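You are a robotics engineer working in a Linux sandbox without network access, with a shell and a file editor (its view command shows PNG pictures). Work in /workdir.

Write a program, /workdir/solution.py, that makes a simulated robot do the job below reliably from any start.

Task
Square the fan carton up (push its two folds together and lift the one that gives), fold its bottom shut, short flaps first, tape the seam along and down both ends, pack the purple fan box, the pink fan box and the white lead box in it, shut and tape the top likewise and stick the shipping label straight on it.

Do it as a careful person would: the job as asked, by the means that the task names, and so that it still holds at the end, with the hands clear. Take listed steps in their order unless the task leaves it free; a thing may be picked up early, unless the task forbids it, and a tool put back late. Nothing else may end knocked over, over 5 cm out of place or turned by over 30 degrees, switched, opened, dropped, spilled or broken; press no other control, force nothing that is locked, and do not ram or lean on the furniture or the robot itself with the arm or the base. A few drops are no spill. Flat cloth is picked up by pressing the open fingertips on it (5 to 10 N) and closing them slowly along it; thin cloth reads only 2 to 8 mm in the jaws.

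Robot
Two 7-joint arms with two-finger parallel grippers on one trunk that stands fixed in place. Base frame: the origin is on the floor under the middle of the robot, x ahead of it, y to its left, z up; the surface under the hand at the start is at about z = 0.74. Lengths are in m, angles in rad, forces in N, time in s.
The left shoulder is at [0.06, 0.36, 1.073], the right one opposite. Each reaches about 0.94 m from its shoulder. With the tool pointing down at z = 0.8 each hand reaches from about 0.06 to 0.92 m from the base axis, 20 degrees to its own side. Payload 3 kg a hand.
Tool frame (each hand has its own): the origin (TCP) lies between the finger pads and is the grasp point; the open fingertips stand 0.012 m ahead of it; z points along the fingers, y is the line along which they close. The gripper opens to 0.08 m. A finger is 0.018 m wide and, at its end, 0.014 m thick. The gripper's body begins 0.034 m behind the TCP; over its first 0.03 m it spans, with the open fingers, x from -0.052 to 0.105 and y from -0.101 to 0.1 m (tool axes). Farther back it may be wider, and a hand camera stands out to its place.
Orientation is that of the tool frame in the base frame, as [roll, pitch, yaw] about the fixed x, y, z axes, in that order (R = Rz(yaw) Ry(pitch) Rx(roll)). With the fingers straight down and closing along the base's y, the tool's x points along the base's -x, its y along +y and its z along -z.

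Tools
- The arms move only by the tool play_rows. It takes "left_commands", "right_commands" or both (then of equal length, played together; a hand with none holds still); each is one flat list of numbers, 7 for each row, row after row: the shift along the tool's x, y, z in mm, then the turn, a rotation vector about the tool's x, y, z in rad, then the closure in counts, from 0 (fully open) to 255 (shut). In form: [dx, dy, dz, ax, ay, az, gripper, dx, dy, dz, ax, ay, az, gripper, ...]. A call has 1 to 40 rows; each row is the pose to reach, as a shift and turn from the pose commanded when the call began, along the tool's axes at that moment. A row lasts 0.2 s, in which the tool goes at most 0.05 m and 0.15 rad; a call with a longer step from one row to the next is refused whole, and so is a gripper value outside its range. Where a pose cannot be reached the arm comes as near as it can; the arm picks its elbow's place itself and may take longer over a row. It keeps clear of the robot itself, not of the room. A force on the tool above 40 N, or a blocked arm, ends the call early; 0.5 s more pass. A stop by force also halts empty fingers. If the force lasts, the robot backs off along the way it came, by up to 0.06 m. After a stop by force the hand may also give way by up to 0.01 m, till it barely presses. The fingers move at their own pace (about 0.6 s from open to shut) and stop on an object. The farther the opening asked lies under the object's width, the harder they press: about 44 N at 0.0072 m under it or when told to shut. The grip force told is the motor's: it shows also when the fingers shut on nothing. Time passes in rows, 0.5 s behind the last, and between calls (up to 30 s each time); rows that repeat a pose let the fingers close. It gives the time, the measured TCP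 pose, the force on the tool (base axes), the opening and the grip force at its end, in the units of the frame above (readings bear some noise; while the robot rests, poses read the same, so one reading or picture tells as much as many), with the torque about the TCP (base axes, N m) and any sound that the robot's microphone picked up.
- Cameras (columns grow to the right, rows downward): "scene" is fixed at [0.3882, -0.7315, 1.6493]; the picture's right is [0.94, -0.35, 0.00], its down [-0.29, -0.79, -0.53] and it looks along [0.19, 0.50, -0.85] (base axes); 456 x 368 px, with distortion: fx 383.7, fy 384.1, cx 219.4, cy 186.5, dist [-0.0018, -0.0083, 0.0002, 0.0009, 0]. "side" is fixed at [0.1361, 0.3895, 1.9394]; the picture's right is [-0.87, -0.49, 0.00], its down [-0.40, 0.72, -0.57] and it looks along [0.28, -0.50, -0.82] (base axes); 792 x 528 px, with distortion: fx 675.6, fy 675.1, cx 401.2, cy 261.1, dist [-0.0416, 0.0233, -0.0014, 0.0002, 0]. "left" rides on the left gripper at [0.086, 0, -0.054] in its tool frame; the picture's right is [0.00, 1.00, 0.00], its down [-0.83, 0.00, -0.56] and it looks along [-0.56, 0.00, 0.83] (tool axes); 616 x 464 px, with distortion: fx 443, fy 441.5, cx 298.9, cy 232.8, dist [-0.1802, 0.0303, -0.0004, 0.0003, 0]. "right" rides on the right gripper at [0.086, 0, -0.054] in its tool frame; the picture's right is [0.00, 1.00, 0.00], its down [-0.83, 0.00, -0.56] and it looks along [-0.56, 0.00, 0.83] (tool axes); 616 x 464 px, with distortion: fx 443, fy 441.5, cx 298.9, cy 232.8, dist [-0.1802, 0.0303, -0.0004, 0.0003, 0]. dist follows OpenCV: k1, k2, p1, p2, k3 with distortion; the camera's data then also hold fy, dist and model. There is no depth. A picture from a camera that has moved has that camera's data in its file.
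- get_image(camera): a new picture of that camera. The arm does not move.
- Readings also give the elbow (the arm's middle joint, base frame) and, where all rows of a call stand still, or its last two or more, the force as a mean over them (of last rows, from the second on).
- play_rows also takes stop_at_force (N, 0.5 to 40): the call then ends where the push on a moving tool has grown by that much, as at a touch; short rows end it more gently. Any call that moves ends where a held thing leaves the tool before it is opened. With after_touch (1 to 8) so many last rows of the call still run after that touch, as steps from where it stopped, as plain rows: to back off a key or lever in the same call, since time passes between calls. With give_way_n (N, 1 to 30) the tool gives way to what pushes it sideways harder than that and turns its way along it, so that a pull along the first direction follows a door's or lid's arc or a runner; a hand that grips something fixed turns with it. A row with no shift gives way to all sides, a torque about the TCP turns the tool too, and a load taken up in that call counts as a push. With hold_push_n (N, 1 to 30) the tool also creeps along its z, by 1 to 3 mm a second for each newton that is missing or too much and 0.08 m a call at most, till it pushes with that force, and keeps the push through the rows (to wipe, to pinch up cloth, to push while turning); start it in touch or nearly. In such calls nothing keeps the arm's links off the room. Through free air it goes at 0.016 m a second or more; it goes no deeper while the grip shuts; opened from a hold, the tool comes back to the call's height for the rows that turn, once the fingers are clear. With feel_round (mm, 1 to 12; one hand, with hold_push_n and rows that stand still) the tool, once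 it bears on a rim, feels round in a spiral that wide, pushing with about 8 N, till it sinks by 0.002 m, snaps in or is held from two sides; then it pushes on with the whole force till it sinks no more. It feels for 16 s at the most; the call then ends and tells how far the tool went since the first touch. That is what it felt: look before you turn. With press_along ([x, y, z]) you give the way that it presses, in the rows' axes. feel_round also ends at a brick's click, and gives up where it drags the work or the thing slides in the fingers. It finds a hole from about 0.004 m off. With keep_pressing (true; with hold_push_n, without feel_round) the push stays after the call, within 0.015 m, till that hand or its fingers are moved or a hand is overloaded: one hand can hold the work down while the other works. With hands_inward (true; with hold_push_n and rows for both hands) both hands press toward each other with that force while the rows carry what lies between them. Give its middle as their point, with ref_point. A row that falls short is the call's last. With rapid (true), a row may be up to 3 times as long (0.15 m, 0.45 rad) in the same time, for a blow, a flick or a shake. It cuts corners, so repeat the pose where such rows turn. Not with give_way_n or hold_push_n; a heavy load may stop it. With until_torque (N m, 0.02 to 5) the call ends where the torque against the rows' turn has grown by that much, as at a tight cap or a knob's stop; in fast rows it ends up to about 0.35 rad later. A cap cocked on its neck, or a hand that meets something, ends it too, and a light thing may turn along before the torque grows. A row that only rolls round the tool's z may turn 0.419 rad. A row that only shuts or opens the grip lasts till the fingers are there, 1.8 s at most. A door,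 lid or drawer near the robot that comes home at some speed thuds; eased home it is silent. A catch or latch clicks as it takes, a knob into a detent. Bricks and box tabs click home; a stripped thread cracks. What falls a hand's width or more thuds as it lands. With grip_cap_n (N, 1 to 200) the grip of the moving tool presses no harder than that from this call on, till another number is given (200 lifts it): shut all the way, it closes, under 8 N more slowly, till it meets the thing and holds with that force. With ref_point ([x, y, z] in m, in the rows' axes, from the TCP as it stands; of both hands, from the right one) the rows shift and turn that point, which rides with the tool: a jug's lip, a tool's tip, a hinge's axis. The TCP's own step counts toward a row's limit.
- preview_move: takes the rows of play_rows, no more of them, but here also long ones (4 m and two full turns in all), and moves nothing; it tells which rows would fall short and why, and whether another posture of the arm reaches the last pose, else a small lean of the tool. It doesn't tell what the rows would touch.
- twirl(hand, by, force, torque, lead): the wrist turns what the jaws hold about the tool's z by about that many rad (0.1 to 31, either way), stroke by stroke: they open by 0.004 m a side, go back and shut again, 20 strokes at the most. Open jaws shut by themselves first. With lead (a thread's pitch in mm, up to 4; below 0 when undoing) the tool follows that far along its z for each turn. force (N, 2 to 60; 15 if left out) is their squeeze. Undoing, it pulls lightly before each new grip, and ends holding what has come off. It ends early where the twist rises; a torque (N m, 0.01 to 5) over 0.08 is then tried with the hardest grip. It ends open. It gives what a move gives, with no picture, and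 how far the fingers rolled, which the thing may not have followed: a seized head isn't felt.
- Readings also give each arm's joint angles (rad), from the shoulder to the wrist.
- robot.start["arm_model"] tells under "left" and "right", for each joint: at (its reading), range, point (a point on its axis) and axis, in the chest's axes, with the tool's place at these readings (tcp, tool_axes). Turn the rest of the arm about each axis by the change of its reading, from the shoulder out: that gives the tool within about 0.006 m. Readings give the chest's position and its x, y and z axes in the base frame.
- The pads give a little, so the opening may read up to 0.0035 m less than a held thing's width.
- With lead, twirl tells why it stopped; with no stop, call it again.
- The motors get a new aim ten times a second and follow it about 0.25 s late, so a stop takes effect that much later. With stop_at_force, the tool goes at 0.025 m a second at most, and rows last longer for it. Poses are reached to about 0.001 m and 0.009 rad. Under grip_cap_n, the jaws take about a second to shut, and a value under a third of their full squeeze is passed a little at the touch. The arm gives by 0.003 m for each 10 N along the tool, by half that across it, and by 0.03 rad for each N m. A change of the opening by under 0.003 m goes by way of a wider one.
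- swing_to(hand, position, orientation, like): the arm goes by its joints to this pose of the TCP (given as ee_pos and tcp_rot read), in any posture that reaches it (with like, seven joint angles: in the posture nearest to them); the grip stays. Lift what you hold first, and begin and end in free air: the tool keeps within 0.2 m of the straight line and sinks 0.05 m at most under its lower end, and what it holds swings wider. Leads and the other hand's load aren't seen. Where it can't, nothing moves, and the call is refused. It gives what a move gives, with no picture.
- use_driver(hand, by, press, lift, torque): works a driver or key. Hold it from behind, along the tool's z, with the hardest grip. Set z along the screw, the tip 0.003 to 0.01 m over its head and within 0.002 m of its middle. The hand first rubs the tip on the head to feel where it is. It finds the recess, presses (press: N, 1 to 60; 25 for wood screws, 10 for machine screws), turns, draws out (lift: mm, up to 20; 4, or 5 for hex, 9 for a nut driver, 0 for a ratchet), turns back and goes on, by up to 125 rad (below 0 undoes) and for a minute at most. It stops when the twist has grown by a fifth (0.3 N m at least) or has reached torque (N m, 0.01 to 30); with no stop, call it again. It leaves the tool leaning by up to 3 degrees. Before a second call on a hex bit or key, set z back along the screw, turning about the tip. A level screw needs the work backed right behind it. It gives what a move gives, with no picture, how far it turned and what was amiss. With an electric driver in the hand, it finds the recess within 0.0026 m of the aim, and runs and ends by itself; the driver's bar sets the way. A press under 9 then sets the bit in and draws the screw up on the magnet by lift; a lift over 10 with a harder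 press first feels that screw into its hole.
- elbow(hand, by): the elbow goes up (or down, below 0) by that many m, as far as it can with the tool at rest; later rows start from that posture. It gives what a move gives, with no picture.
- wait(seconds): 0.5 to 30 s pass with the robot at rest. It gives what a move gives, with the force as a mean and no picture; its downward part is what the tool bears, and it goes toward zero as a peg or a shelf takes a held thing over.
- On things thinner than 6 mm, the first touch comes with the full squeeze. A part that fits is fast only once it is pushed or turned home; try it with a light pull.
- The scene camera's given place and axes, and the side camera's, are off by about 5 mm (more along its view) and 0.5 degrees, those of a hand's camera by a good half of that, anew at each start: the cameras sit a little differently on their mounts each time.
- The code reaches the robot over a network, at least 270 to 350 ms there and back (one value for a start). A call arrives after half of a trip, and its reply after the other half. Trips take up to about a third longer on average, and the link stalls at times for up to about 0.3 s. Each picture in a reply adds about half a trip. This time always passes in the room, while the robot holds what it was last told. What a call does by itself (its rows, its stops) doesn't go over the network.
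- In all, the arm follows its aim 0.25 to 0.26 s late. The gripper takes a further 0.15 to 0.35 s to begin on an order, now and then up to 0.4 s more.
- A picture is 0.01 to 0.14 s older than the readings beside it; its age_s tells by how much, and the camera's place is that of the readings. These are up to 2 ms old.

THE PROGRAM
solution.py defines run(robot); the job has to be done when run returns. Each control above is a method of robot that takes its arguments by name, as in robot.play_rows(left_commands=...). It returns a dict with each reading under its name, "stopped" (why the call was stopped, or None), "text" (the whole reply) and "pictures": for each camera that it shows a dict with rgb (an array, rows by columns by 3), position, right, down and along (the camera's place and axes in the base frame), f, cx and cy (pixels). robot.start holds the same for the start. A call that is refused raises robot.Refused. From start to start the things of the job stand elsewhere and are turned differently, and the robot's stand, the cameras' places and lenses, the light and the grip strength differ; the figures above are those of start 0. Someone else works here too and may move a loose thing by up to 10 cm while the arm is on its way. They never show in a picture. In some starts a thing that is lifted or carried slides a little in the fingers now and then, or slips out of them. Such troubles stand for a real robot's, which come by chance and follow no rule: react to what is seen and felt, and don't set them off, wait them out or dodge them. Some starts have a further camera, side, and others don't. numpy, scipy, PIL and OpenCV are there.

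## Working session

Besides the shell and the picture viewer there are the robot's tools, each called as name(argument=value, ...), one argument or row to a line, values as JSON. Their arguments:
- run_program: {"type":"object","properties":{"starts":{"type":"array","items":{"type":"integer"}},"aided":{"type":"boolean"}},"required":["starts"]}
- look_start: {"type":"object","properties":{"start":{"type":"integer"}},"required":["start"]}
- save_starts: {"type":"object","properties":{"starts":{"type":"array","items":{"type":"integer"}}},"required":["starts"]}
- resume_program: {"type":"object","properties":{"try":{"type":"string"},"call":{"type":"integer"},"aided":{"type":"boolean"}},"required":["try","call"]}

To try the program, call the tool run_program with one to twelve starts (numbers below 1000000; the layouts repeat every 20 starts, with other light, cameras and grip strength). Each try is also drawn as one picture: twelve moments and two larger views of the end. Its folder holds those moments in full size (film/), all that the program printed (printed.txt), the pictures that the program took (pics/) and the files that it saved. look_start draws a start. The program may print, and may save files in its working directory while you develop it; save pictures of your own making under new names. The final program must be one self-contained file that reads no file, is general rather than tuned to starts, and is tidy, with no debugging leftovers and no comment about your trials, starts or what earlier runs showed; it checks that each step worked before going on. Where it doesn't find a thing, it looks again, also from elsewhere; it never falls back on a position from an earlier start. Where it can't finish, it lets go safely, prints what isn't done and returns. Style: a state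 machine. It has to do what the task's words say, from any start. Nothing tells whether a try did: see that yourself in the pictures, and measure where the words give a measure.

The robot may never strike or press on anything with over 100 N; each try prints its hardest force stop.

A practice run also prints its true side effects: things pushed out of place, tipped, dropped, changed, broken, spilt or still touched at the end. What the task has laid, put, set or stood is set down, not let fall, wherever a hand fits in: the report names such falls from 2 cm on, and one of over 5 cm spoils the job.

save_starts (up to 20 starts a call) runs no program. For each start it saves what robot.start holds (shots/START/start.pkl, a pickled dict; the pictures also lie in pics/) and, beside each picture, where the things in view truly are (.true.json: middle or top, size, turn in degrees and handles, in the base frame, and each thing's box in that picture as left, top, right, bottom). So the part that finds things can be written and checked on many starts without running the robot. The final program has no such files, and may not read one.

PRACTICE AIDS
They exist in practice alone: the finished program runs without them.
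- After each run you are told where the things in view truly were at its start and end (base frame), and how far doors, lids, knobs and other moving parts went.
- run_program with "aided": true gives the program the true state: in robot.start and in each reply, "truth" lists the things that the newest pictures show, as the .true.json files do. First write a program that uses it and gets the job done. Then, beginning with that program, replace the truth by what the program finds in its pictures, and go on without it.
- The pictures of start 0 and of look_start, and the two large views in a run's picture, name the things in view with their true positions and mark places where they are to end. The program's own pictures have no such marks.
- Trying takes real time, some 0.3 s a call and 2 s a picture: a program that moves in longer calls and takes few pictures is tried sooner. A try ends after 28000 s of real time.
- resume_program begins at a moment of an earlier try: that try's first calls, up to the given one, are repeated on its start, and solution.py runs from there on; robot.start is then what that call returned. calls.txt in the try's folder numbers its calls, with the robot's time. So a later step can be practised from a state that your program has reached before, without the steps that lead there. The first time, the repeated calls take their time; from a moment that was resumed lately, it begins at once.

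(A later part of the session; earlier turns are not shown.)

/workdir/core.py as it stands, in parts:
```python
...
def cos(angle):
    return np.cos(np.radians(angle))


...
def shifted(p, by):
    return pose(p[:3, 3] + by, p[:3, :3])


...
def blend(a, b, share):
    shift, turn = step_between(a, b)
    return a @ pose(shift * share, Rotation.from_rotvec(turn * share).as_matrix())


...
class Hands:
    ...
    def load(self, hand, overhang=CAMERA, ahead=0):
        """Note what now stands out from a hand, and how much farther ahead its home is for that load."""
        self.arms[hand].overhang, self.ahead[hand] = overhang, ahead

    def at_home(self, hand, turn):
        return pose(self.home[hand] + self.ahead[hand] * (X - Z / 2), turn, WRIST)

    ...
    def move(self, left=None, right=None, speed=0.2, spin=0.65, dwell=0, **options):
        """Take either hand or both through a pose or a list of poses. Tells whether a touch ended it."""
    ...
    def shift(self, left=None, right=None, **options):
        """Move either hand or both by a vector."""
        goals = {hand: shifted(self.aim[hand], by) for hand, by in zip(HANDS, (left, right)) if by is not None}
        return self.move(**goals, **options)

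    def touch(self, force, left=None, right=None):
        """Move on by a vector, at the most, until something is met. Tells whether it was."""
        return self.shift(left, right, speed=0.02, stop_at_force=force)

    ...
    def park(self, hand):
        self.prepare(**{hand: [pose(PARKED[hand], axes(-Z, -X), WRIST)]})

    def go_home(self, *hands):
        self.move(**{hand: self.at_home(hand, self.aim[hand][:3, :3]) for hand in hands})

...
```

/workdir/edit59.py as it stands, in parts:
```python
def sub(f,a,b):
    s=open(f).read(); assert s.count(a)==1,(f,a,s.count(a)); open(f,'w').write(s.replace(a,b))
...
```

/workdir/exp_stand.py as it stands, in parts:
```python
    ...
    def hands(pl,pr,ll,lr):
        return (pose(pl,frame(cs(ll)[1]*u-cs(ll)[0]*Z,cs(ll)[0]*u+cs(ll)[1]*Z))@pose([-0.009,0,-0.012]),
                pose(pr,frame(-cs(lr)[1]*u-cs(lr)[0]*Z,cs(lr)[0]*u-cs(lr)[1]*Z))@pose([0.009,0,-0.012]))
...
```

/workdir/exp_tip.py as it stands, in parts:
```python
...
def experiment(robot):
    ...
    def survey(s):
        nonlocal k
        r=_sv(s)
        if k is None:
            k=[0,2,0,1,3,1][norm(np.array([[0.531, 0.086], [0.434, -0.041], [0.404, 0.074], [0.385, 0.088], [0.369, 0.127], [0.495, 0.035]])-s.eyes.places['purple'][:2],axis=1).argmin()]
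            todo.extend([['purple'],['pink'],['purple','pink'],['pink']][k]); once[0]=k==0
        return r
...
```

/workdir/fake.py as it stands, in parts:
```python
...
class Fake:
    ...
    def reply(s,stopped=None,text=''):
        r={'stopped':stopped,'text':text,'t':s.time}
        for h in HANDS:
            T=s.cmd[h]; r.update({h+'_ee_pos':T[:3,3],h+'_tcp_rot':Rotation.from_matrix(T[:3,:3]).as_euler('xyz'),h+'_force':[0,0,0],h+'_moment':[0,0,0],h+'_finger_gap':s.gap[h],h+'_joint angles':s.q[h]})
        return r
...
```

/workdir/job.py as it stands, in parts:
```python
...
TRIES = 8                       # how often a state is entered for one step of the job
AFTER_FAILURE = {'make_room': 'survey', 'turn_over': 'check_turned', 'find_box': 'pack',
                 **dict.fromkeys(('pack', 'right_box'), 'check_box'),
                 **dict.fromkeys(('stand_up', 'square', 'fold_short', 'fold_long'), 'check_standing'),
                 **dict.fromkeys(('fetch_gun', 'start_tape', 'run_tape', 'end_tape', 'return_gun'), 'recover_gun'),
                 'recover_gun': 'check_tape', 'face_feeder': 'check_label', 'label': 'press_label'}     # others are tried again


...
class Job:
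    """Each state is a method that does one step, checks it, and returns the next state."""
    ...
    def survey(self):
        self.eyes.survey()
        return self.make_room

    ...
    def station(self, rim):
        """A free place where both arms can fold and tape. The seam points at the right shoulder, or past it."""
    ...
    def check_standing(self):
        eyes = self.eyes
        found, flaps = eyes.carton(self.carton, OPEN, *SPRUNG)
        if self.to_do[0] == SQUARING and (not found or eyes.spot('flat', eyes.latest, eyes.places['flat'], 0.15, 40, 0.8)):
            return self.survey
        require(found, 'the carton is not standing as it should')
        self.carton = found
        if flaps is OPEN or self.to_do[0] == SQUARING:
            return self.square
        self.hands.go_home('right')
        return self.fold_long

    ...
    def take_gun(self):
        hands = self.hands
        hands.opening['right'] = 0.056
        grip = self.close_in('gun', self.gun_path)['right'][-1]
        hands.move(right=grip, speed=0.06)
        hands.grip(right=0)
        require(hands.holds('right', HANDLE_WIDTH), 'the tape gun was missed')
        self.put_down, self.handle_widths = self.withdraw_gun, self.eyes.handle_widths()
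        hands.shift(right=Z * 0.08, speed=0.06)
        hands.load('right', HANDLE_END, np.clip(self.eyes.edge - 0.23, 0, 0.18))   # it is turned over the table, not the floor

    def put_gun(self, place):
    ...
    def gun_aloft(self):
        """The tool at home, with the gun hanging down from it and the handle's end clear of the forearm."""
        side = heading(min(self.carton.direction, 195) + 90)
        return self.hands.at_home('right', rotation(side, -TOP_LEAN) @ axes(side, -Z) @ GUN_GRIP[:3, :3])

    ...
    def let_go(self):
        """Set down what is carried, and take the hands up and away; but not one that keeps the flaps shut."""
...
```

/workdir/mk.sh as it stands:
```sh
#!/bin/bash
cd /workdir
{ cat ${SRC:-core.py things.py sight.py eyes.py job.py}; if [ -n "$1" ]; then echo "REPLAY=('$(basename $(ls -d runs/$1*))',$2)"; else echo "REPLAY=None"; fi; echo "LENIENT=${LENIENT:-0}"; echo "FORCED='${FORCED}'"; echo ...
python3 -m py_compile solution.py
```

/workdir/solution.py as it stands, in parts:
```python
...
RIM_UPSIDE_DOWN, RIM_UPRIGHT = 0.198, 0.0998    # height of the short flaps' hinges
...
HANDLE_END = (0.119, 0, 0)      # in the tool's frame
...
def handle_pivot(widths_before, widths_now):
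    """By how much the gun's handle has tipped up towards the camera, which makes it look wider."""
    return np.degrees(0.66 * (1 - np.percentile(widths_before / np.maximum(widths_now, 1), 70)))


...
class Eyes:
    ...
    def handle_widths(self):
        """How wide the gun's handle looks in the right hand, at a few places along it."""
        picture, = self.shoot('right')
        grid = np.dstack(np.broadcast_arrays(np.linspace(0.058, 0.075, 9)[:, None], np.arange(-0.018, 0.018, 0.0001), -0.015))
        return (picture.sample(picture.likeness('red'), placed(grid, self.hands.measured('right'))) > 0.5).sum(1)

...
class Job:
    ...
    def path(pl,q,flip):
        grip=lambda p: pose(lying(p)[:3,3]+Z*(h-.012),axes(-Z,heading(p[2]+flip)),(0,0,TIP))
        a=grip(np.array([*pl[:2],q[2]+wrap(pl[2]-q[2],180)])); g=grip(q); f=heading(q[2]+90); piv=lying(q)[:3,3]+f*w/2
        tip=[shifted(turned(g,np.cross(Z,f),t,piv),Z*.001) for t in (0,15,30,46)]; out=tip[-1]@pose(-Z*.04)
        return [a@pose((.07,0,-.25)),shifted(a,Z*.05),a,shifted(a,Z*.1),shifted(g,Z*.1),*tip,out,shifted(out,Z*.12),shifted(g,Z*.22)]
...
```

```bash
cd /workdir && cat > t_piv2.py <<'E'
import glob,pickle,re,os,sys,numpy as np
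from scipy.spatial.transform import Rotation
np.set_printoptions(precision=2,suppress=True,linewidth=170)
d='runs/'+sys.argv[1]; i=0; on=False; cnt=0
with open(d+'/log.pkl','rb') as f:
    while True:
        try: n,kw,r=pickle.load(f)
        except Exception: break
        w=[x[0] for x in kw['where']]
        if ('take_gun' in w or 'start_tape' in w) :
            r=pickle.loads(r)
            if isinstance(r,dict) and 'right_grasp_force' in r and r['right_grasp_force']>5:
                if 'take_gun' in w: on=True
                if on and n!='get_image':
                    R=Rotation.from_euler('xyz',r['right_tcp_rot']).as_matrix()
                    print(i,n[:5],kw['where'][0][1],'t%.1f'%r['t'],np.array(r['right_ee_pos']),'g_tool',-R[2],'Fz %.1f'%r['right_force'][2],'M_tool',R.T@r['right_moment'],r['right_finger_gap'],r['right_grasp_force'])
            if 'handle_widths' in w and 'start_tape' in w:
                on=False; cnt+=1; print()
                if cnt>=int(sys.argv[2]): break
        i+=1
E
python3 t_piv2.py 063_start464 3; python3 t_piv2.py 058_start318 1
```

```text
100 play_ 1395 t249.0 [ 0.43 -0.58  0.77] g_tool [-0. -0.  1.] Fz -0.2 M_tool [ 0.02  0.05 -0.16] 0.022 22.6
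102 play_ 1398 t251.9 [ 0.43 -0.59  0.85] g_tool [-0. -0.  1.] Fz -5.0 M_tool [ 0.05  0.23 -0.01] 0.022 22.2
103 play_ 1481 t255.0 [ 0.5  -0.46  1.16] g_tool [-0.01 -0.    1.  ] Fz -4.4 M_tool [0.03 0.27 0.  ] 0.022 22.1
104 play_ 1482 t260.6 [ 0.45 -0.26  1.37] g_tool [-0.97 -0.26 -0.  ] Fz -5.5 M_tool [ 0.05 -0.06  0.16] 0.022 22.2
105 play_ 1483 t261.7 [ 0.45 -0.26  1.37] g_tool [-0.97 -0.26 -0.  ] Fz -4.2 M_tool [ 0.03 -0.04  0.15] 0.022 21.9
106 swing 1483 t263.1 [ 0.45 -0.26  1.37] g_tool [-0.97 -0.26 -0.  ] Fz -3.3 M_tool [-0.01 -0.03  0.11] 0.022 22.0
107 play_ 1483 t264.5 [ 0.45 -0.26  1.37] g_tool [-0.97 -0.26 -0.  ] Fz -4.4 M_tool [ 0.01 -0.01  0.13] 0.022 21.4
108 play_ 1484 t267.6 [ 0.6  -0.06  1.17] g_tool [-0.97 -0.25  0.  ] Fz -3.7 M_tool [-0.01 -0.03  0.13] 0.022 22.4

180 play_ 1395 t410.1 [ 0.43 -0.54  0.77] g_tool [-0. -0.  1.] Fz -0.4 M_tool [-0.01 -0.23  0.07] 0.0221 21.8
182 play_ 1398 t412.9 [ 0.43 -0.54  0.85] g_tool [-0.01  0.    1.  ] Fz -4.6 M_tool [0.07 0.21 0.02] 0.0221 21.8
219 play_ 1395 t492.4 [ 0.43 -0.59  0.77] g_tool [0. 0. 1.] Fz 0.3 M_tool [-0.09  0.17  0.  ] 0.0219 22.0
221 play_ 1398 t495.3 [ 0.43 -0.59  0.85] g_tool [-0.01  0.    1.  ] Fz -4.1 M_tool [ 0.09  0.23 -0.01] 0.0219 22.2
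222 play_ 1481 t498.2 [ 0.5  -0.46  1.16] g_tool [-0. -0.  1.] Fz -4.2 M_tool [0.08 0.28 0.02] 0.0219 22.0
223 play_ 1482 t504.0 [ 0.45 -0.26  1.37] g_tool [-0.96 -0.26  0.  ] Fz -4.5 M_tool [ 0.04 -0.04  0.15] 0.0219 21.8
224 play_ 1483 t505.1 [ 0.45 -0.26  1.37] g_tool [-0.97 -0.26 -0.  ] Fz -3.3 M_tool [ 0.04 -0.07  0.14] 0.0219 21.9
225 swing 1483 t506.7 [ 0.45 -0.26  1.37] g_tool [-0.97 -0.26 -0.  ] Fz -5.2 M_tool [ 0.03 -0.06  0.13] 0.0219 21.8
226 play_ 1483 t508.1 [ 0.45 -0.26  1.37] g_tool [-0.97 -0.26 -0.  ] Fz -3.5 M_tool [ 0.02 -0.06  0.14] 0.0219 22.1
227 play_ 1484 t511.3 [ 0.59 -0.06  1.16] g_tool [-0.97 -0.26  0.  ] Fz -4.0 M_tool [ 0.01 -0.02  0.11] 0.0219 21.9

258 play_ 1395 t567.8 [ 0.43 -0.59  0.77] g_tool [ 0. -0.  1.] Fz -0.4 M_tool [ 0.08  0.15 -0.02] 0.0219 22.3
260 play_ 1398 t570.6 [ 0.43 -0.59  0.85] g_tool [-0. -0.  1.] Fz -4.7 M_tool [ 0.1   0.22 -0.05] 0.0219 21.8
261 play_ 1481 t573.7 [ 0.5  -0.46  1.16] g_tool [-0. -0.  1.] Fz -5.4 M_tool [ 0.08  0.25 -0.01] 0.0219 22.2
262 play_ 1482 t579.4 [ 0.45 -0.26  1.37] g_tool [-0.97 -0.26  0.  ] Fz -5.2 M_tool [ 0.01 -0.03  0.16] 0.0219 23.2
263 play_ 1483 t580.4 [ 0.45 -0.26  1.37] g_tool [-0.97 -0.26  0.  ] Fz -3.7 M_tool [ 0.01 -0.04  0.16] 0.0219 22.4
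264 swing 1483 t582.0 [ 0.45 -0.26  1.37] g_tool [-0.97 -0.26  0.  ] Fz -4.6 M_tool [-0.02 -0.06  0.16] 0.0219 21.6
265 play_ 1483 t583.4 [ 0.45 -0.26  1.37] g_tool [-0.96 -0.26  0.  ] Fz -3.9 M_tool [ 0.02 -0.02  0.14] 0.0219 22.0
266 play_ 1484 t586.5 [ 0.6  -0.06  1.16] g_tool [-0.97 -0.25  0.  ] Fz -5.3 M_tool [ 0.03 -0.03  0.12] 0.0219 21.9

99 play_ 1369 t244.0 [ 0.68 -0.66  0.77] g_tool [-0. -0.  1.] Fz 0.3 M_tool [ 0.17 -0.3  -0.1 ] 0.0222 23.3
101 play_ 1372 t247.2 [ 0.68 -0.65  0.85] g_tool [-0. -0.  1.] Fz -0.1 M_tool [-0.01 -0.03  0.01] 0.0002 16.2
121 play_ 1369 t283.6 [ 0.68 -0.65  0.77] g_tool [-0.  0.  1.] Fz -0.2 M_tool [-0.04  0.24  0.05] 0.0219 22.9
123 play_ 1372 t286.4 [ 0.68 -0.65  0.85] g_tool [-0. -0.  1.] Fz -4.5 M_tool [ 0.08  0.2  -0.01] 0.0219 23.2
124 play_ 1455 t289.3 [ 0.65 -0.47  1.09] g_tool [-0. -0.  1.] Fz -4.6 M_tool [0.06 0.22 0.01] 0.0219 23.2
125 play_ 1456 t294.9 [ 0.6  -0.27  1.29] g_tool [-0.97 -0.26  0.  ] Fz -4.3 M_tool [0.02 0.01 0.14] 0.0217 22.9
126 play_ 1457 t296.0 [ 0.6  -0.27  1.29] g_tool [-0.97 -0.26  0.  ] Fz -4.4 M_tool [-0.01 -0.04  0.14] 0.0217 22.7
127 swing 1457 t297.8 [ 0.6  -0.27  1.29] g_tool [-0.97 -0.26 -0.  ] Fz -4.6 M_tool [ 0.05 -0.02  0.09] 0.0217 23.0
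128 play_ 1457 t299.3 [ 0.6  -0.27  1.29] g_tool [-0.97 -0.26  0.  ] Fz -3.3 M_tool [ 0.02 -0.05  0.16] 0.0217 22.6
129 play_ 1458 t301.7 [ 0.66 -0.11  1.16] g_tool [-0.97 -0.26 -0.  ] Fz -5.0 M_tool [0.02 0.   0.11] 0.0217 23.0
```

```bash
cd /workdir && cat > edit64.py <<'E'
from edit59 import sub
sub('core.py','''    def touch(self, force''','''    def ease(self, hand, goal, seconds):
        """Go to a pose without a jolt at either end."""
        shares = (1 - cos(np.linspace(0, 180, 5 * seconds + 1)[1:])) / 2
        self.move(**{hand: [blend(self.aim[hand], goal, share) for share in shares]})

    def touch(self, force''')
sub('job.py','''        hands.shift(right=Z * 0.08, speed=0.06)
        hands.load('right', HANDLE_END''','''        hands.ease('right', shifted(grip, Z * 0.08), 2)     # a weak grip barely keeps the gun level
        hands.load('right', HANDLE_END''')
sub('job.py','''        hands.go_home('right')
        hands.move(right=path[0], speed=0.1''','''        hands.ease('right', hands.at_home('right', hands.aim['right'][:3, :3]), 4)
        hands.move(right=path[0], speed=0.1''')
sub('job.py','''AFTER_FAILURE = {'make_room': 'survey', 'turn_over': 'check_turned', 'find_box': 'pack',
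                 **dict.fromkeys(('pack', 'right_box'), 'check_box'),
                 **dict.fromkeys(('stand_up', 'square', 'fold_short', 'fold_long'), 'check_standing'),
                 **dict.fromkeys(('fetch_gun', 'start_tape', 'run_tape', 'end_tape', 'return_gun'), 'recover_gun'),
                 'recover_gun': 'check_tape', 'face_feeder': 'check_label', 'label': 'press_label'}     # others are tried again
''','''# The state that follows when one has failed; any other is tried again.
AFTER_FAILURE = {**dict.fromkeys(('stand_up', 'square', 'fold_short', 'fold_long'), 'check_standing'),
                 **dict.fromkeys(('fetch_gun', 'start_tape', 'run_tape', 'end_tape', 'return_gun'), 'recover_gun'),
                 **dict.fromkeys(('pack', 'right_box'), 'check_box'),
                 'make_room': 'survey', 'recover_gun': 'check_tape', 'turn_over': 'check_turned', 'find_box': 'pack',
                 'face_feeder': 'check_label', 'label': 'press_label'}
''')
E
python3 edit64.py && cat > exp_piv.py <<'E'
def experiment(robot):
    j=Job(robot); hands,eyes=j.hands,j.eyes; eyes.survey(); j.carton=j.station(RIM_UPSIDE_DOWN); hands.park('left')
    for smooth in (1,0,1,1):
        try:
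            j.take_gun(); print('smooth',smooth,hands.reply['right_grasp_force'])
            home=hands.at_home('right',hands.aim['right'][:3,:3])
            if smooth: hands.ease('right',home,4)
            else: hands.go_home('right')
            hands.move(right=j.gun_aloft(),speed=.1,spin=.4,dwell=2); handle_pivot(j.handle_widths,eyes.handle_widths())
            j.put_gun(eyes.gun_home)
        except Trouble as e: print(e); j.let_go()
E
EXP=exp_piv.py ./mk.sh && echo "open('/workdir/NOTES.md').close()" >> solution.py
```

```text
(no output)
```

run_program(
  starts=[464,301],
  aided=true,
)

```text
start 464: the program ran to its end; ended at 212 s after 99 calls; force stops 0; side effects: none; picture: runs/065_start464/film.png
truly, at the start (base frame, m): fan carton middle [0.448, -0.12, 0.742], turned -90.0 degrees; purple fan box middle [0.404, 0.074, 0.778], turned -90.0 degrees; fan carton inside top [0.403, -0.12, 0.843], turned -90.0 degrees; pink fan box middle [0.361, 0.295, 0.778], turned -160.0 degrees; white lead box middle [0.529, 0.243, 0.76], turned -3.0 degrees; shipping label middle [0.568, 0.11, 0.815], turned -90.0 degrees; leaflet middle [0.787, -0.24, 0.873], turned -90.0 degrees; red scrap tray middle [0.548, 0.425, 0.755], turned -90.0 degrees; new impeller middle [0.423, 0.465, 0.752], turned -90.0 degrees; label feeder middle [0.594, 0.11, 0.777], turned -90.0 degrees; fan carton left top flap middle [0.545, -0.1, 0.749], turned to 0.0 degrees (shut 90.0, open 0.0); fan carton front top flap middle [0.549, -0.12, 0.742], turned to 0.0 degrees (shut 90.0, open 0.0); fan carton back top flap middle [0.549, -0.32, 0.753], turned to 0.0 degrees (shut 90.0, open 0.0); fan carton right top flap middle [0.545, -0.34, 0.745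], turned to -0.0 degrees (shut 90.0, open 0.0); fan carton left wall middle [0.448, -0.1, 0.749], turned to 2.0 degrees (shut 90.0, open 0.0); fan carton back wall middle [0.448, -0.32, 0.753], turned to 178.0 degrees (shut 90.0, open 0.0)
truly, at the end (base frame, m): fan carton middle [0.448, -0.12, 0.742], turned -90.0 degrees; purple fan box middle [0.404, 0.074, 0.778], turned -90.0 degrees; fan carton inside top [0.403, -0.12, 0.843], turned -90.0 degrees; pink fan box middle [0.361, 0.295, 0.778], turned -160.0 degrees; white lead box middle [0.529, 0.243, 0.76], turned -3.0 degrees; shipping label middle [0.568, 0.11, 0.815], turned -90.0 degrees; red tape gun middle [0.457, -0.565, 0.769], turned 10.0 degrees; fan carton right wall middle [0.448, -0.34, 0.745], turned to 2.0 degrees (shut 90.0, open 0.0); fan carton back wall middle [0.448, -0.32, 0.753], turned to 178.0 degrees (shut 90.0, open 0.0); fan carton right top flap middle [0.545, -0.34, 0.745], turned to -0.0 degrees (shut 90.0, open 0.0); fan carton back bottom flap middle [0.347, -0.32, 0.753], turned to 0.0 degrees (shut 90.0, open 0.0); fan carton back top flap middle [0.549, -0.32, 0.753], turned to 0.0 degrees (shut 90.0, open 0.0); broken impeller middle [0.343, 0.545, 0.752], turned -90.0 degrees
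truly, parts that move: fan carton left top flap turns from 90 (shut) to 0 (open) degrees: 0 at the start, 0 to 0 on the way, 0 at the end; fan carton front top flap turns from 90 (shut) to 0 (open) degrees: 0 at the start, 0 to 0 on the way, 0 at the end; fan carton back top flap turns from 90 (shut) to 0 (open) degrees: 0 at the start, 0 to 0 on the way, 0 at the end; fan carton right top flap turns from 90 (shut) to 0 (open) degrees: -0 at the start, -0 to -0 on the way, -0 at the end; fan carton left wall turns from 90 (shut) to 0 (open) degrees: 2 at the start, 2 to 2 on the way, 2 at the end; fan carton back wall turns from 90 (shut) to 0 (open) degrees: 178 at the start, 178 to 178 on the way, 178 at the end; fan carton right wall turns from 90 (shut) to 0 (open) degrees: 2 at the start, 2 to 2 on the way, 2 at the end; fan carton right bottom flap turns from 90 (shut) to 0 (open) degrees: -0 at the start, -0 to -0 on the way, -0 at the end
#25 smooth 1 21.5
#28    pivot 1.0
#46 smooth 0 22.1
#49    pivot -3578.6
#67 smooth 1 21.9
#70    pivot 1.2
#88 smooth 1 22.4
#91    pivot 0.0

start 301: the program ran to its end; ended at 212 s after 99 calls; force stops 0; side effects: none; picture: runs/065_start301/film.png
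truly, at the start (base frame, m): fan carton middle [0.39, -0.078, 0.742], turned -78.0 degrees; purple fan box middle [0.338, 0.208, 0.778], turned -99.0 degrees; fan carton inside top [0.346, -0.087, 0.844], turned -78.0 degrees; pink fan box middle [0.422, 0.315, 0.778], turned -102.0 degrees; white lead box middle [0.312, 0.112, 0.76], turned -103.0 degrees; shipping label middle [0.54, 0.139, 0.815], turned -84.0 degrees; leaflet middle [0.73, -0.244, 0.873], turned -87.0 degrees; fan carton back top flap middle [0.531, -0.252, 0.753], turned to 0.0 degrees (shut 90.0, open 0.0); fan carton back wall middle [0.432, -0.274, 0.753], turned to 178.0 degrees (shut 90.0, open 0.0); label feeder middle [0.566, 0.142, 0.777], turned -84.0 degrees; fan carton front top flap middle [0.489, -0.057, 0.742], turned to 0.0 degrees (shut 90.0, open 0.0); fan carton left top flap middle [0.481, -0.038, 0.749], turned to 0.0 degrees (shut 90.0, open 0.0); red scrap tray middle [0.498, 0.475, 0.755], turned -90.0 degrees; new impeller middle [0.373, 0.515, 0.752], turned -90.0 degrees; fan carton left wall middle [0.386, -0.058, 0.749], turned to 2.0 degrees (shut 90.0, open 0.0); fan carton back bottom flap middle [0.333, -0.295, 0.753], turned to 0.0 degrees (shut 90.0, open 0.0)
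truly, at the end (base frame, m): fan carton middle [0.39, -0.078, 0.742], turned -78.0 degrees; purple fan box middle [0.338, 0.208, 0.778], turned -99.0 degrees; fan carton inside top [0.346, -0.087, 0.843], turned -78.0 degrees; pink fan box middle [0.422, 0.315, 0.778], turned -102.0 degrees; white lead box middle [0.312, 0.112, 0.76], turned -103.0 degrees; shipping label middle [0.54, 0.139, 0.815], turned -84.0 degrees; red tape gun middle [0.389, -0.472, 0.769], turned 15.0 degrees; fan carton right bottom flap middle [0.34, -0.313, 0.745], turned to -0.0 degrees (shut 90.0, open 0.0); fan carton back bottom flap middle [0.332, -0.294, 0.753], turned to 0.0 degrees (shut 90.0, open 0.0); fan carton back wall middle [0.431, -0.273, 0.753], turned to 178.0 degrees (shut 90.0, open 0.0); fan carton right top flap middle [0.531, -0.273, 0.745], turned to -0.0 degrees (shut 90.0, open 0.0); fan carton back top flap middle [0.53, -0.252, 0.753], turned to 0.0 degrees (shut 90.0, open 0.0); fan carton front bottom flap middle [0.291, -0.098, 0.742], turned to 0.0 degrees (shut 90.0, open 0.0); fan carton left bottom flap middle [0.291, -0.078, 0.749], turned to 0.0 degrees (shut 90.0, open 0.0); leaflet middle [0.73, -0.244, 0.873], turned -87.0 degrees; new impeller middle [0.373, 0.515, 0.752], turned -90.0 degrees
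truly, parts that move: fan carton back top flap turns from 90 (shut) to 0 (open) degrees: 0 at the start, 0 to 0 on the way, 0 at the end; fan carton back wall turns from 90 (shut) to 0 (open) degrees: 178 at the start, 178 to 178 on the way, 178 at the end; fan carton front top flap turns from 90 (shut) to 0 (open) degrees: 0 at the start, 0 to 0 on the way, 0 at the end; fan carton left top flap turns from 90 (shut) to 0 (open) degrees: 0 at the start, 0 to 0 on the way, 0 at the end; fan carton left wall turns from 90 (shut) to 0 (open) degrees: 2 at the start, 2 to 2 on the way, 2 at the end; fan carton back bottom flap turns from 90 (shut) to 0 (open) degrees: 0 at the start, 0 to 0 on the way, 0 at the end; fan carton right bottom flap turns from 90 (shut) to 0 (open) degrees: -0 at the start, -0 to -0 on the way, -0 at the end; fan carton right wall turns from 90 (shut) to 0 (open) degrees: 2 at the start, 2 to 2 on the way, 2 at the end
#25 smooth 1 21.9
#28    pivot -1.4
#46 smooth 0 22.0
#49    pivot 0.0
#67 smooth 1 22.2
#70    pivot -1.0
#88 smooth 1 22.1
#91    pivot -1.0
```

```bash
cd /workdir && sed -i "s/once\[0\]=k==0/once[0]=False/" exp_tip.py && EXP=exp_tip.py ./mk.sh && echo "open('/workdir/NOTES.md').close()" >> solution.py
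```

```text
(no output)
```

run_program(
  starts=[442,463,464,448],
  aided=true,
)

```text
start 442: the program ran to its end; ended at 886 s after 368 calls; force stops 0; side effects: none; picture: runs/066_start442/film.png
truly, at the start (base frame, m): fan carton middle [0.561, -0.196, 0.742], turned -98.0 degrees; purple fan box middle [0.531, 0.086, 0.778], turned -92.0 degrees; fan carton inside top [0.517, -0.19, 0.843], turned -98.0 degrees; pink fan box middle [0.547, 0.26, 0.778], turned 10.0 degrees; white lead box middle [0.593, 0.004, 0.76], turned -83.0 degrees; shipping label middle [0.721, 0.049, 0.815], turned -94.0 degrees; fan carton back wall middle [0.533, -0.394, 0.753], turned to 178.0 degrees (shut 90.0, open 0.0); fan carton back top flap middle [0.633, -0.408, 0.753], turned to 0.0 degrees (shut 90.0, open 0.0); fan carton back bottom flap middle [0.432, -0.38, 0.753], turned to 0.0 degrees (shut 90.0, open 0.0); new impeller middle [0.573, 0.415, 0.752], turned -90.0 degrees; fan carton left wall middle [0.564, -0.176, 0.749], turned to 2.0 degrees (shut 90.0, open 0.0); fan carton front top flap middle [0.661, -0.21, 0.742], turned to 0.0 degrees (shut 90.0, open 0.0); fan carton left top flap middle [0.66, -0.19, 0.749], turned to 0.0 degrees (shut 90.0, open 0.0); red scrap tray middle [0.698, 0.375, 0.755], turned -90.0 degrees; fan carton front bottom flap middle [0.461, -0.182, 0.742], turned to 0.0 degrees (shut 90.0, open 0.0); fan carton left bottom flap middle [0.467, -0.162, 0.749], turned to 0.0 degrees (shut 90.0, open 0.0)
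truly, at the end (base frame, m): fan carton middle [0.53, -0.124, 0.792], turned 0.0 degrees; purple fan box middle [0.623, -0.223, 0.785], turned 1.0 degrees; fan carton inside top [0.53, -0.226, 0.748], turned 0.0 degrees; pink fan box middle [0.446, -0.224, 0.785], turned -1.0 degrees; white lead box middle [0.533, -0.224, 0.765], turned 1.0 degrees; shipping label middle [0.721, 0.049, 0.815], turned -94.0 degrees; fan carton back top flap middle [0.535, -0.326, 0.894], turned to 1.3 degrees (shut 90.0, open 0.0); fan carton front top flap middle [0.53, -0.123, 0.894], turned to -0.5 degrees (shut 90.0, open 0.0); fan carton left top flap middle [0.411, -0.225, 0.89], turned to 0.0 degrees (shut 90.0, open 0.0); fan carton right top flap middle [0.655, -0.226, 0.89], turned to -0.3 degrees (shut 90.0, open 0.0)
truly, parts that move: fan carton back wall turns from 90 (shut) to 0 (open) degrees: 178 at the start, 45 to 178 on the way, 91.9 at the end; fan carton back top flap turns from 90 (shut) to 0 (open) degrees: 0 at the start, -0.7 to 6.1 on the way, 1.3 at the end; fan carton back bottom flap turns from 90 (shut) to 0 (open) degrees: 0 at the start, -16 to 90.2 on the way, 89.9 at the end; fan carton left wall turns from 90 (shut) to 0 (open) degrees: 2 at the start, 2 to 135 on the way, 88.1 at the end; fan carton front top flap turns from 90 (shut) to 0 (open) degrees: 0 at the start, -0.5 to 1.8 on the way, -0.5 at the end; fan carton left top flap turns from 90 (shut) to 0 (open) degrees: 0 at the start, 0 to 0 on the way, 0 at the end; fan carton front bottom flap turns from 90 (shut) to 0 (open) degrees: 0 at the start, -0.8 to 90.2 on the way, 89.9 at the end; fan carton left bottom flap turns from 90 (shut) to 0 (open) degrees: 0 at the start, 0 to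 95.9 on the way, 89.8 at the end
#110    pivot -0.4
#185    taped True
#201 topple purple left [ 0.49    0.0851 90.    ] -0.001
#215   pack failed: toppled
#225    inside False
#232    found purple [  0.4284   0.0855 269.8149] True
#275    found purple [  0.4271   0.0856 270.1474] False
#316    inside True
#346    inside True
#368    inside True
#368 All done.

start 463: the program ran to its end; ended at 1095 s after 465 calls; force stops 0; side effects: none; picture: runs/066_start463/film.png
truly, at the start (base frame, m): fan carton middle [0.481, -0.304, 0.742], turned -78.0 degrees; purple fan box middle [0.434, -0.041, 0.778], turned -99.0 degrees; fan carton inside top [0.438, -0.314, 0.843], turned -78.0 degrees; pink fan box middle [0.426, 0.122, 0.778], turned -111.0 degrees; white lead box middle [0.53, -0.129, 0.76], turned 94.0 degrees; shipping label middle [0.602, -0.013, 0.815], turned -91.0 degrees; fan carton left bottom flap middle [0.382, -0.306, 0.749], turned to 0.0 degrees (shut 90.0, open 0.0); fan carton front bottom flap middle [0.382, -0.326, 0.742], turned to 0.0 degrees (shut 90.0, open 0.0); fan carton left wall middle [0.477, -0.285, 0.749], turned to 2.0 degrees (shut 90.0, open 0.0); fan carton back bottom flap middle [0.425, -0.521, 0.753], turned to 0.0 degrees (shut 90.0, open 0.0); fan carton back wall middle [0.524, -0.5, 0.753], turned to 178.0 degrees (shut 90.0, open 0.0); fan carton left top flap middle [0.572, -0.264, 0.749], turned to 0.0 degrees (shut 90.0, open 0.0); fan carton front top flap middle [0.58, -0.283, 0.742], turned to 0.0 degrees (shut 90.0, open 0.0); label feeder middle [0.628, -0.014, 0.777], turned -91.0 degrees; fan carton back top flap middle [0.623, -0.478, 0.753], turned to 0.0 degrees (shut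 90.0, open 0.0); new impeller middle [0.473, 0.315, 0.752], turned -90.0 degrees
truly, at the end (base frame, m): fan carton middle [0.455, -0.254, 0.792], turned 0.0 degrees; purple fan box middle [0.548, -0.355, 0.785], turned 0.0 degrees; fan carton inside top [0.455, -0.356, 0.748], turned 0.0 degrees; pink fan box middle [0.372, -0.355, 0.785], turned -179.0 degrees; white lead box middle [0.459, -0.358, 0.765], turned 1.0 degrees; shipping label middle [0.602, -0.013, 0.815], turned -91.0 degrees; fan carton back top flap middle [0.461, -0.456, 0.894], turned to 1.2 degrees (shut 90.0, open 0.0); fan carton front top flap middle [0.455, -0.253, 0.894], turned to -0.5 degrees (shut 90.0, open 0.0); fan carton left top flap middle [0.336, -0.355, 0.89], turned to -0.0 degrees (shut 90.0, open 0.0); fan carton right top flap middle [0.58, -0.355, 0.89], turned to -0.7 degrees (shut 90.0, open 0.0)
truly, parts that move: fan carton left bottom flap turns from 90 (shut) to 0 (open) degrees: 0 at the start, 0 to 95.7 on the way, 89.8 at the end; fan carton front bottom flap turns from 90 (shut) to 0 (open) degrees: 0 at the start, -0.3 to 90.2 on the way, 90 at the end; fan carton left wall turns from 90 (shut) to 0 (open) degrees: 2 at the start, 2 to 135 on the way, 88.1 at the end; fan carton back bottom flap turns from 90 (shut) to 0 (open) degrees: 0 at the start, -20.5 to 90.2 on the way, 89.9 at the end; fan carton back wall turns from 90 (shut) to 0 (open) degrees: 178 at the start, 45 to 178 on the way, 91.9 at the end; fan carton left top flap turns from 90 (shut) to 0 (open) degrees: 0 at the start, 0 to 0 on the way, -0 at the end; fan carton front top flap turns from 90 (shut) to 0 (open) degrees: 0 at the start, -0.8 to 2.8 on the way, -0.5 at the end;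 fan carton back top flap turns from 90 (shut) to 0 (open) degrees: 0 at the start, 0 to 7.9 on the way, 1.2 at the end
#129    pivot -0.7
#205    taped True
#221 topple purple left [ 0.42   -0.0435 90.    ] 0.012
#235   pack failed: toppled
#245    inside False
#252    found purple [ 0.3555 -0.043  90.0662] True
#295    found purple [ 0.3573 -0.04   90.4222] False
#332    inside True
#332 topple pink left [  0.42     0.1213 180.    ] 0.015
#346   pack failed: toppled
#356    inside False
#363    found pink [  0.4219   0.0549 180.0933] True
#406    found pink [  0.4235   0.0556 179.6016] False
#443    inside True
#465    inside True
#465 All done.

start 464: the program ran to its end; ended at 951 s after 384 calls; force stops 0; side effects: none; picture: runs/066_start464/film.png
truly, at the start (base frame, m): fan carton middle [0.448, -0.12, 0.742], turned -90.0 degrees; purple fan box middle [0.404, 0.074, 0.778], turned -90.0 degrees; fan carton inside top [0.403, -0.12, 0.843], turned -90.0 degrees; pink fan box middle [0.361, 0.295, 0.778], turned -160.0 degrees; white lead box middle [0.529, 0.243, 0.76], turned -3.0 degrees; shipping label middle [0.568, 0.11, 0.815], turned -90.0 degrees; leaflet middle [0.787, -0.24, 0.873], turned -90.0 degrees; red scrap tray middle [0.548, 0.425, 0.755], turned -90.0 degrees; new impeller middle [0.423, 0.465, 0.752], turned -90.0 degrees; label feeder middle [0.594, 0.11, 0.777], turned -90.0 degrees; fan carton left top flap middle [0.545, -0.1, 0.749], turned to 0.0 degrees (shut 90.0, open 0.0); fan carton front top flap middle [0.549, -0.12, 0.742], turned to 0.0 degrees (shut 90.0, open 0.0); fan carton back top flap middle [0.549, -0.32, 0.753], turned to 0.0 degrees (shut 90.0, open 0.0); fan carton right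 top flap middle [0.545, -0.34, 0.745], turned to -0.0 degrees (shut 90.0, open 0.0); fan carton left wall middle [0.448, -0.1, 0.749], turned to 2.0 degrees (shut 90.0, open 0.0); fan carton back wall middle [0.448, -0.32, 0.753], turned to 178.0 degrees (shut 90.0, open 0.0)
truly, at the end (base frame, m): fan carton middle [0.455, -0.079, 0.792], turned 0.0 degrees; purple fan box middle [0.549, -0.18, 0.786], turned -180.0 degrees; fan carton inside top [0.455, -0.181, 0.748], turned 0.0 degrees; pink fan box middle [0.37, -0.182, 0.786], turned -177.0 degrees; white lead box middle [0.458, -0.184, 0.765], turned 1.0 degrees; shipping label middle [0.568, 0.11, 0.815], turned -90.0 degrees; fan carton back top flap middle [0.46, -0.283, 0.894], turned to -0.3 degrees (shut 90.0, open 0.0); fan carton front top flap middle [0.455, -0.079, 0.894], turned to 0.3 degrees (shut 90.0, open 0.0); fan carton left top flap middle [0.336, -0.181, 0.89], turned to 0.1 degrees (shut 90.0, open 0.0); fan carton right top flap middle [0.581, -0.181, 0.89], turned to -1.4 degrees (shut 90.0, open 0.0)
truly, parts that move: fan carton left top flap turns from 90 (shut) to 0 (open) degrees: 0 at the start, 0 to 0.1 on the way, 0.1 at the end; fan carton front top flap turns from 90 (shut) to 0 (open) degrees: 0 at the start, -0.5 to 1.6 on the way, 0.3 at the end; fan carton back top flap turns from 90 (shut) to 0 (open) degrees: 0 at the start, -0.7 to 5.7 on the way, -0.3 at the end; fan carton right top flap turns from 90 (shut) to 0 (open) degrees: -0 at the start, -1.5 to -0 on the way, -1.4 at the end; fan carton left wall turns from 90 (shut) to 0 (open) degrees: 2 at the start, 2 to 135 on the way, 88.8 at the end; fan carton back wall turns from 90 (shut) to 0 (open) degrees: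 178 at the start, 45 to 178 on the way, 91.2 at the end; fan carton right wall turns from 90 (shut) to 0 (open) degrees: 2 at the start, 2 to 135 on the way, 88.8 at the end; fan carton right bottom flap turns from 90 (shut) to 0 (open) degrees: -0 at the start, -0 to 94.6 on the way, 89.8 at the end
#109    pivot 0.9
#181    taped True
#212 topple purple left [ 0.402   0.0738 90.    ] 0.013
#226   pack failed: toppled
#236    inside False
#243    found purple [ 0.3378  0.0719 89.7881] True
#302    found purple [ 0.339   0.0742 90.1718] False
#332    inside True
#362    inside True
#384    inside True
#384 All done.

start 448: the program ran to its end; ended at 1022 s after 413 calls; force stops 0; side effects: none; picture: runs/066_start448/film.png
truly, at the start (base frame, m): fan carton middle [0.419, -0.13, 0.742], turned -81.0 degrees; purple fan box middle [0.369, 0.127, 0.778], turned -91.0 degrees; fan carton inside top [0.375, -0.137, 0.843], turned -81.0 degrees; pink fan box middle [0.464, 0.256, 0.778], turned 61.0 degrees; white lead box middle [0.411, 0.046, 0.76], turned -81.0 degrees; shipping label middle [0.631, 0.094, 0.815], turned -115.0 degrees; leaflet middle [0.806, -0.284, 0.873], turned -90.0 degrees; fan carton back top flap middle [0.549, -0.313, 0.753], turned to 0.0 degrees (shut 90.0, open 0.0); fan carton front top flap middle [0.519, -0.115, 0.742], turned to 0.0 degrees (shut 90.0, open 0.0); fan carton left top flap middle [0.512, -0.096, 0.749], turned to 0.0 degrees (shut 90.0, open 0.0); fan carton back wall middle [0.449, -0.328, 0.753], turned to 178.0 degrees (shut 90.0, open 0.0); red scrap tray middle [0.548, 0.425, 0.755], turned -90.0 degrees; fan carton left wall middle [0.416, -0.111, 0.749], turned to 2.0 degrees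 (shut 90.0, open 0.0); label feeder middle [0.654, 0.083, 0.777], turned -115.0 degrees; new impeller middle [0.423, 0.465, 0.752], turned -90.0 degrees
truly, at the end (base frame, m): fan carton middle [0.456, -0.084, 0.792], turned -1.0 degrees; purple fan box middle [0.547, -0.187, 0.785], turned 1.0 degrees; fan carton inside top [0.454, -0.186, 0.748], turned -1.0 degrees; pink fan box middle [0.371, -0.187, 0.785], turned -176.0 degrees; white lead box middle [0.458, -0.186, 0.765], turned 1.0 degrees; shipping label middle [0.631, 0.094, 0.815], turned -115.0 degrees; fan carton back top flap middle [0.458, -0.288, 0.894], turned to -0.5 degrees (shut 90.0, open 0.0); fan carton front top flap middle [0.456, -0.084, 0.894], turned to -0.4 degrees (shut 90.0, open 0.0); fan carton left top flap middle [0.335, -0.184, 0.89], turned to 0.0 degrees (shut 90.0, open 0.0); fan carton right top flap middle [0.579, -0.188, 0.89], turned to -0.5 degrees (shut 90.0, open 0.0)
truly, parts that move: fan carton back top flap turns from 90 (shut) to 0 (open) degrees: 0 at the start, -0.8 to 5.2 on the way, -0.5 at the end; fan carton front top flap turns from 90 (shut) to 0 (open) degrees: 0 at the start, -1.1 to 1.5 on the way, -0.4 at the end; fan carton left top flap turns from 90 (shut) to 0 (open) degrees: 0 at the start, 0 to 0 on the way, 0 at the end; fan carton back wall turns from 90 (shut) to 0 (open) degrees: 178 at the start, 45 to 178 on the way, 91.8 at the end; fan carton left wall turns from 90 (shut) to 0 (open) degrees: 2 at the start, 2 to 135 on the way, 88.2 at the end; fan carton back bottom flap turns from 90 (shut) to 0 (open) degrees: 0 at the start, -16.5 to 90.2 on the way, 89.8 at the end; fan carton right wall turns from 90 (shut) to 0 (open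) degrees: 2 at the start, 2 to 135 on the way, 88.2 at the end; fan carton right top flap turns from 90 (shut) to 0 (open) degrees: -0 at the start, -0.6 to -0 on the way, -0.5 at the end
#125    pivot -0.6
#194    taped True
#255    inside True
#255 topple pink right [ 0.452   0.1972 90.    ] 0.014
#269   pack failed: toppled
#279    inside False
#286    found pink [ 0.3874  0.1981 89.7861] True
#345    found pink [ 0.3873  0.1974 90.1635] False
#391    inside True
#413    inside True
#413 All done.
```

```bash
cd /workdir && cat core.py things.py sight.py eyes.py job.py > solution.py && python3 -m py_compile solution.py && for f in core things sight eyes job solution; do cp $f.py bak/${f}_067.py; done; python3 - <<'E'
import re,ast
s=open('/workdir/solution.py').read(); t=ast.parse(s)
names=set()
for n in ast.walk(t):
    if isinstance(n,(ast.FunctionDef,ast.ClassDef)): names.add(n.name)
    if isinstance(n,ast.Name) and isinstance(n.ctx,ast.Store): names.add(n.id)
    if isinstance(n,ast.Attribute) and isinstance(n.ctx,ast.Store): names.add(n.attr)
    if isinstance(n,ast.alias): names.add(n.asname or n.name)
print('once only:',[n for n in names if len(re.findall(r'\b%s\b'%n,s))<2])
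print('longest',max(map(len,s.splitlines())),len(s.splitlines()),re.findall(r'\bopen\(|truth|pickle',s))
E
```

```text
once only: []
longest 145 1948 []
```

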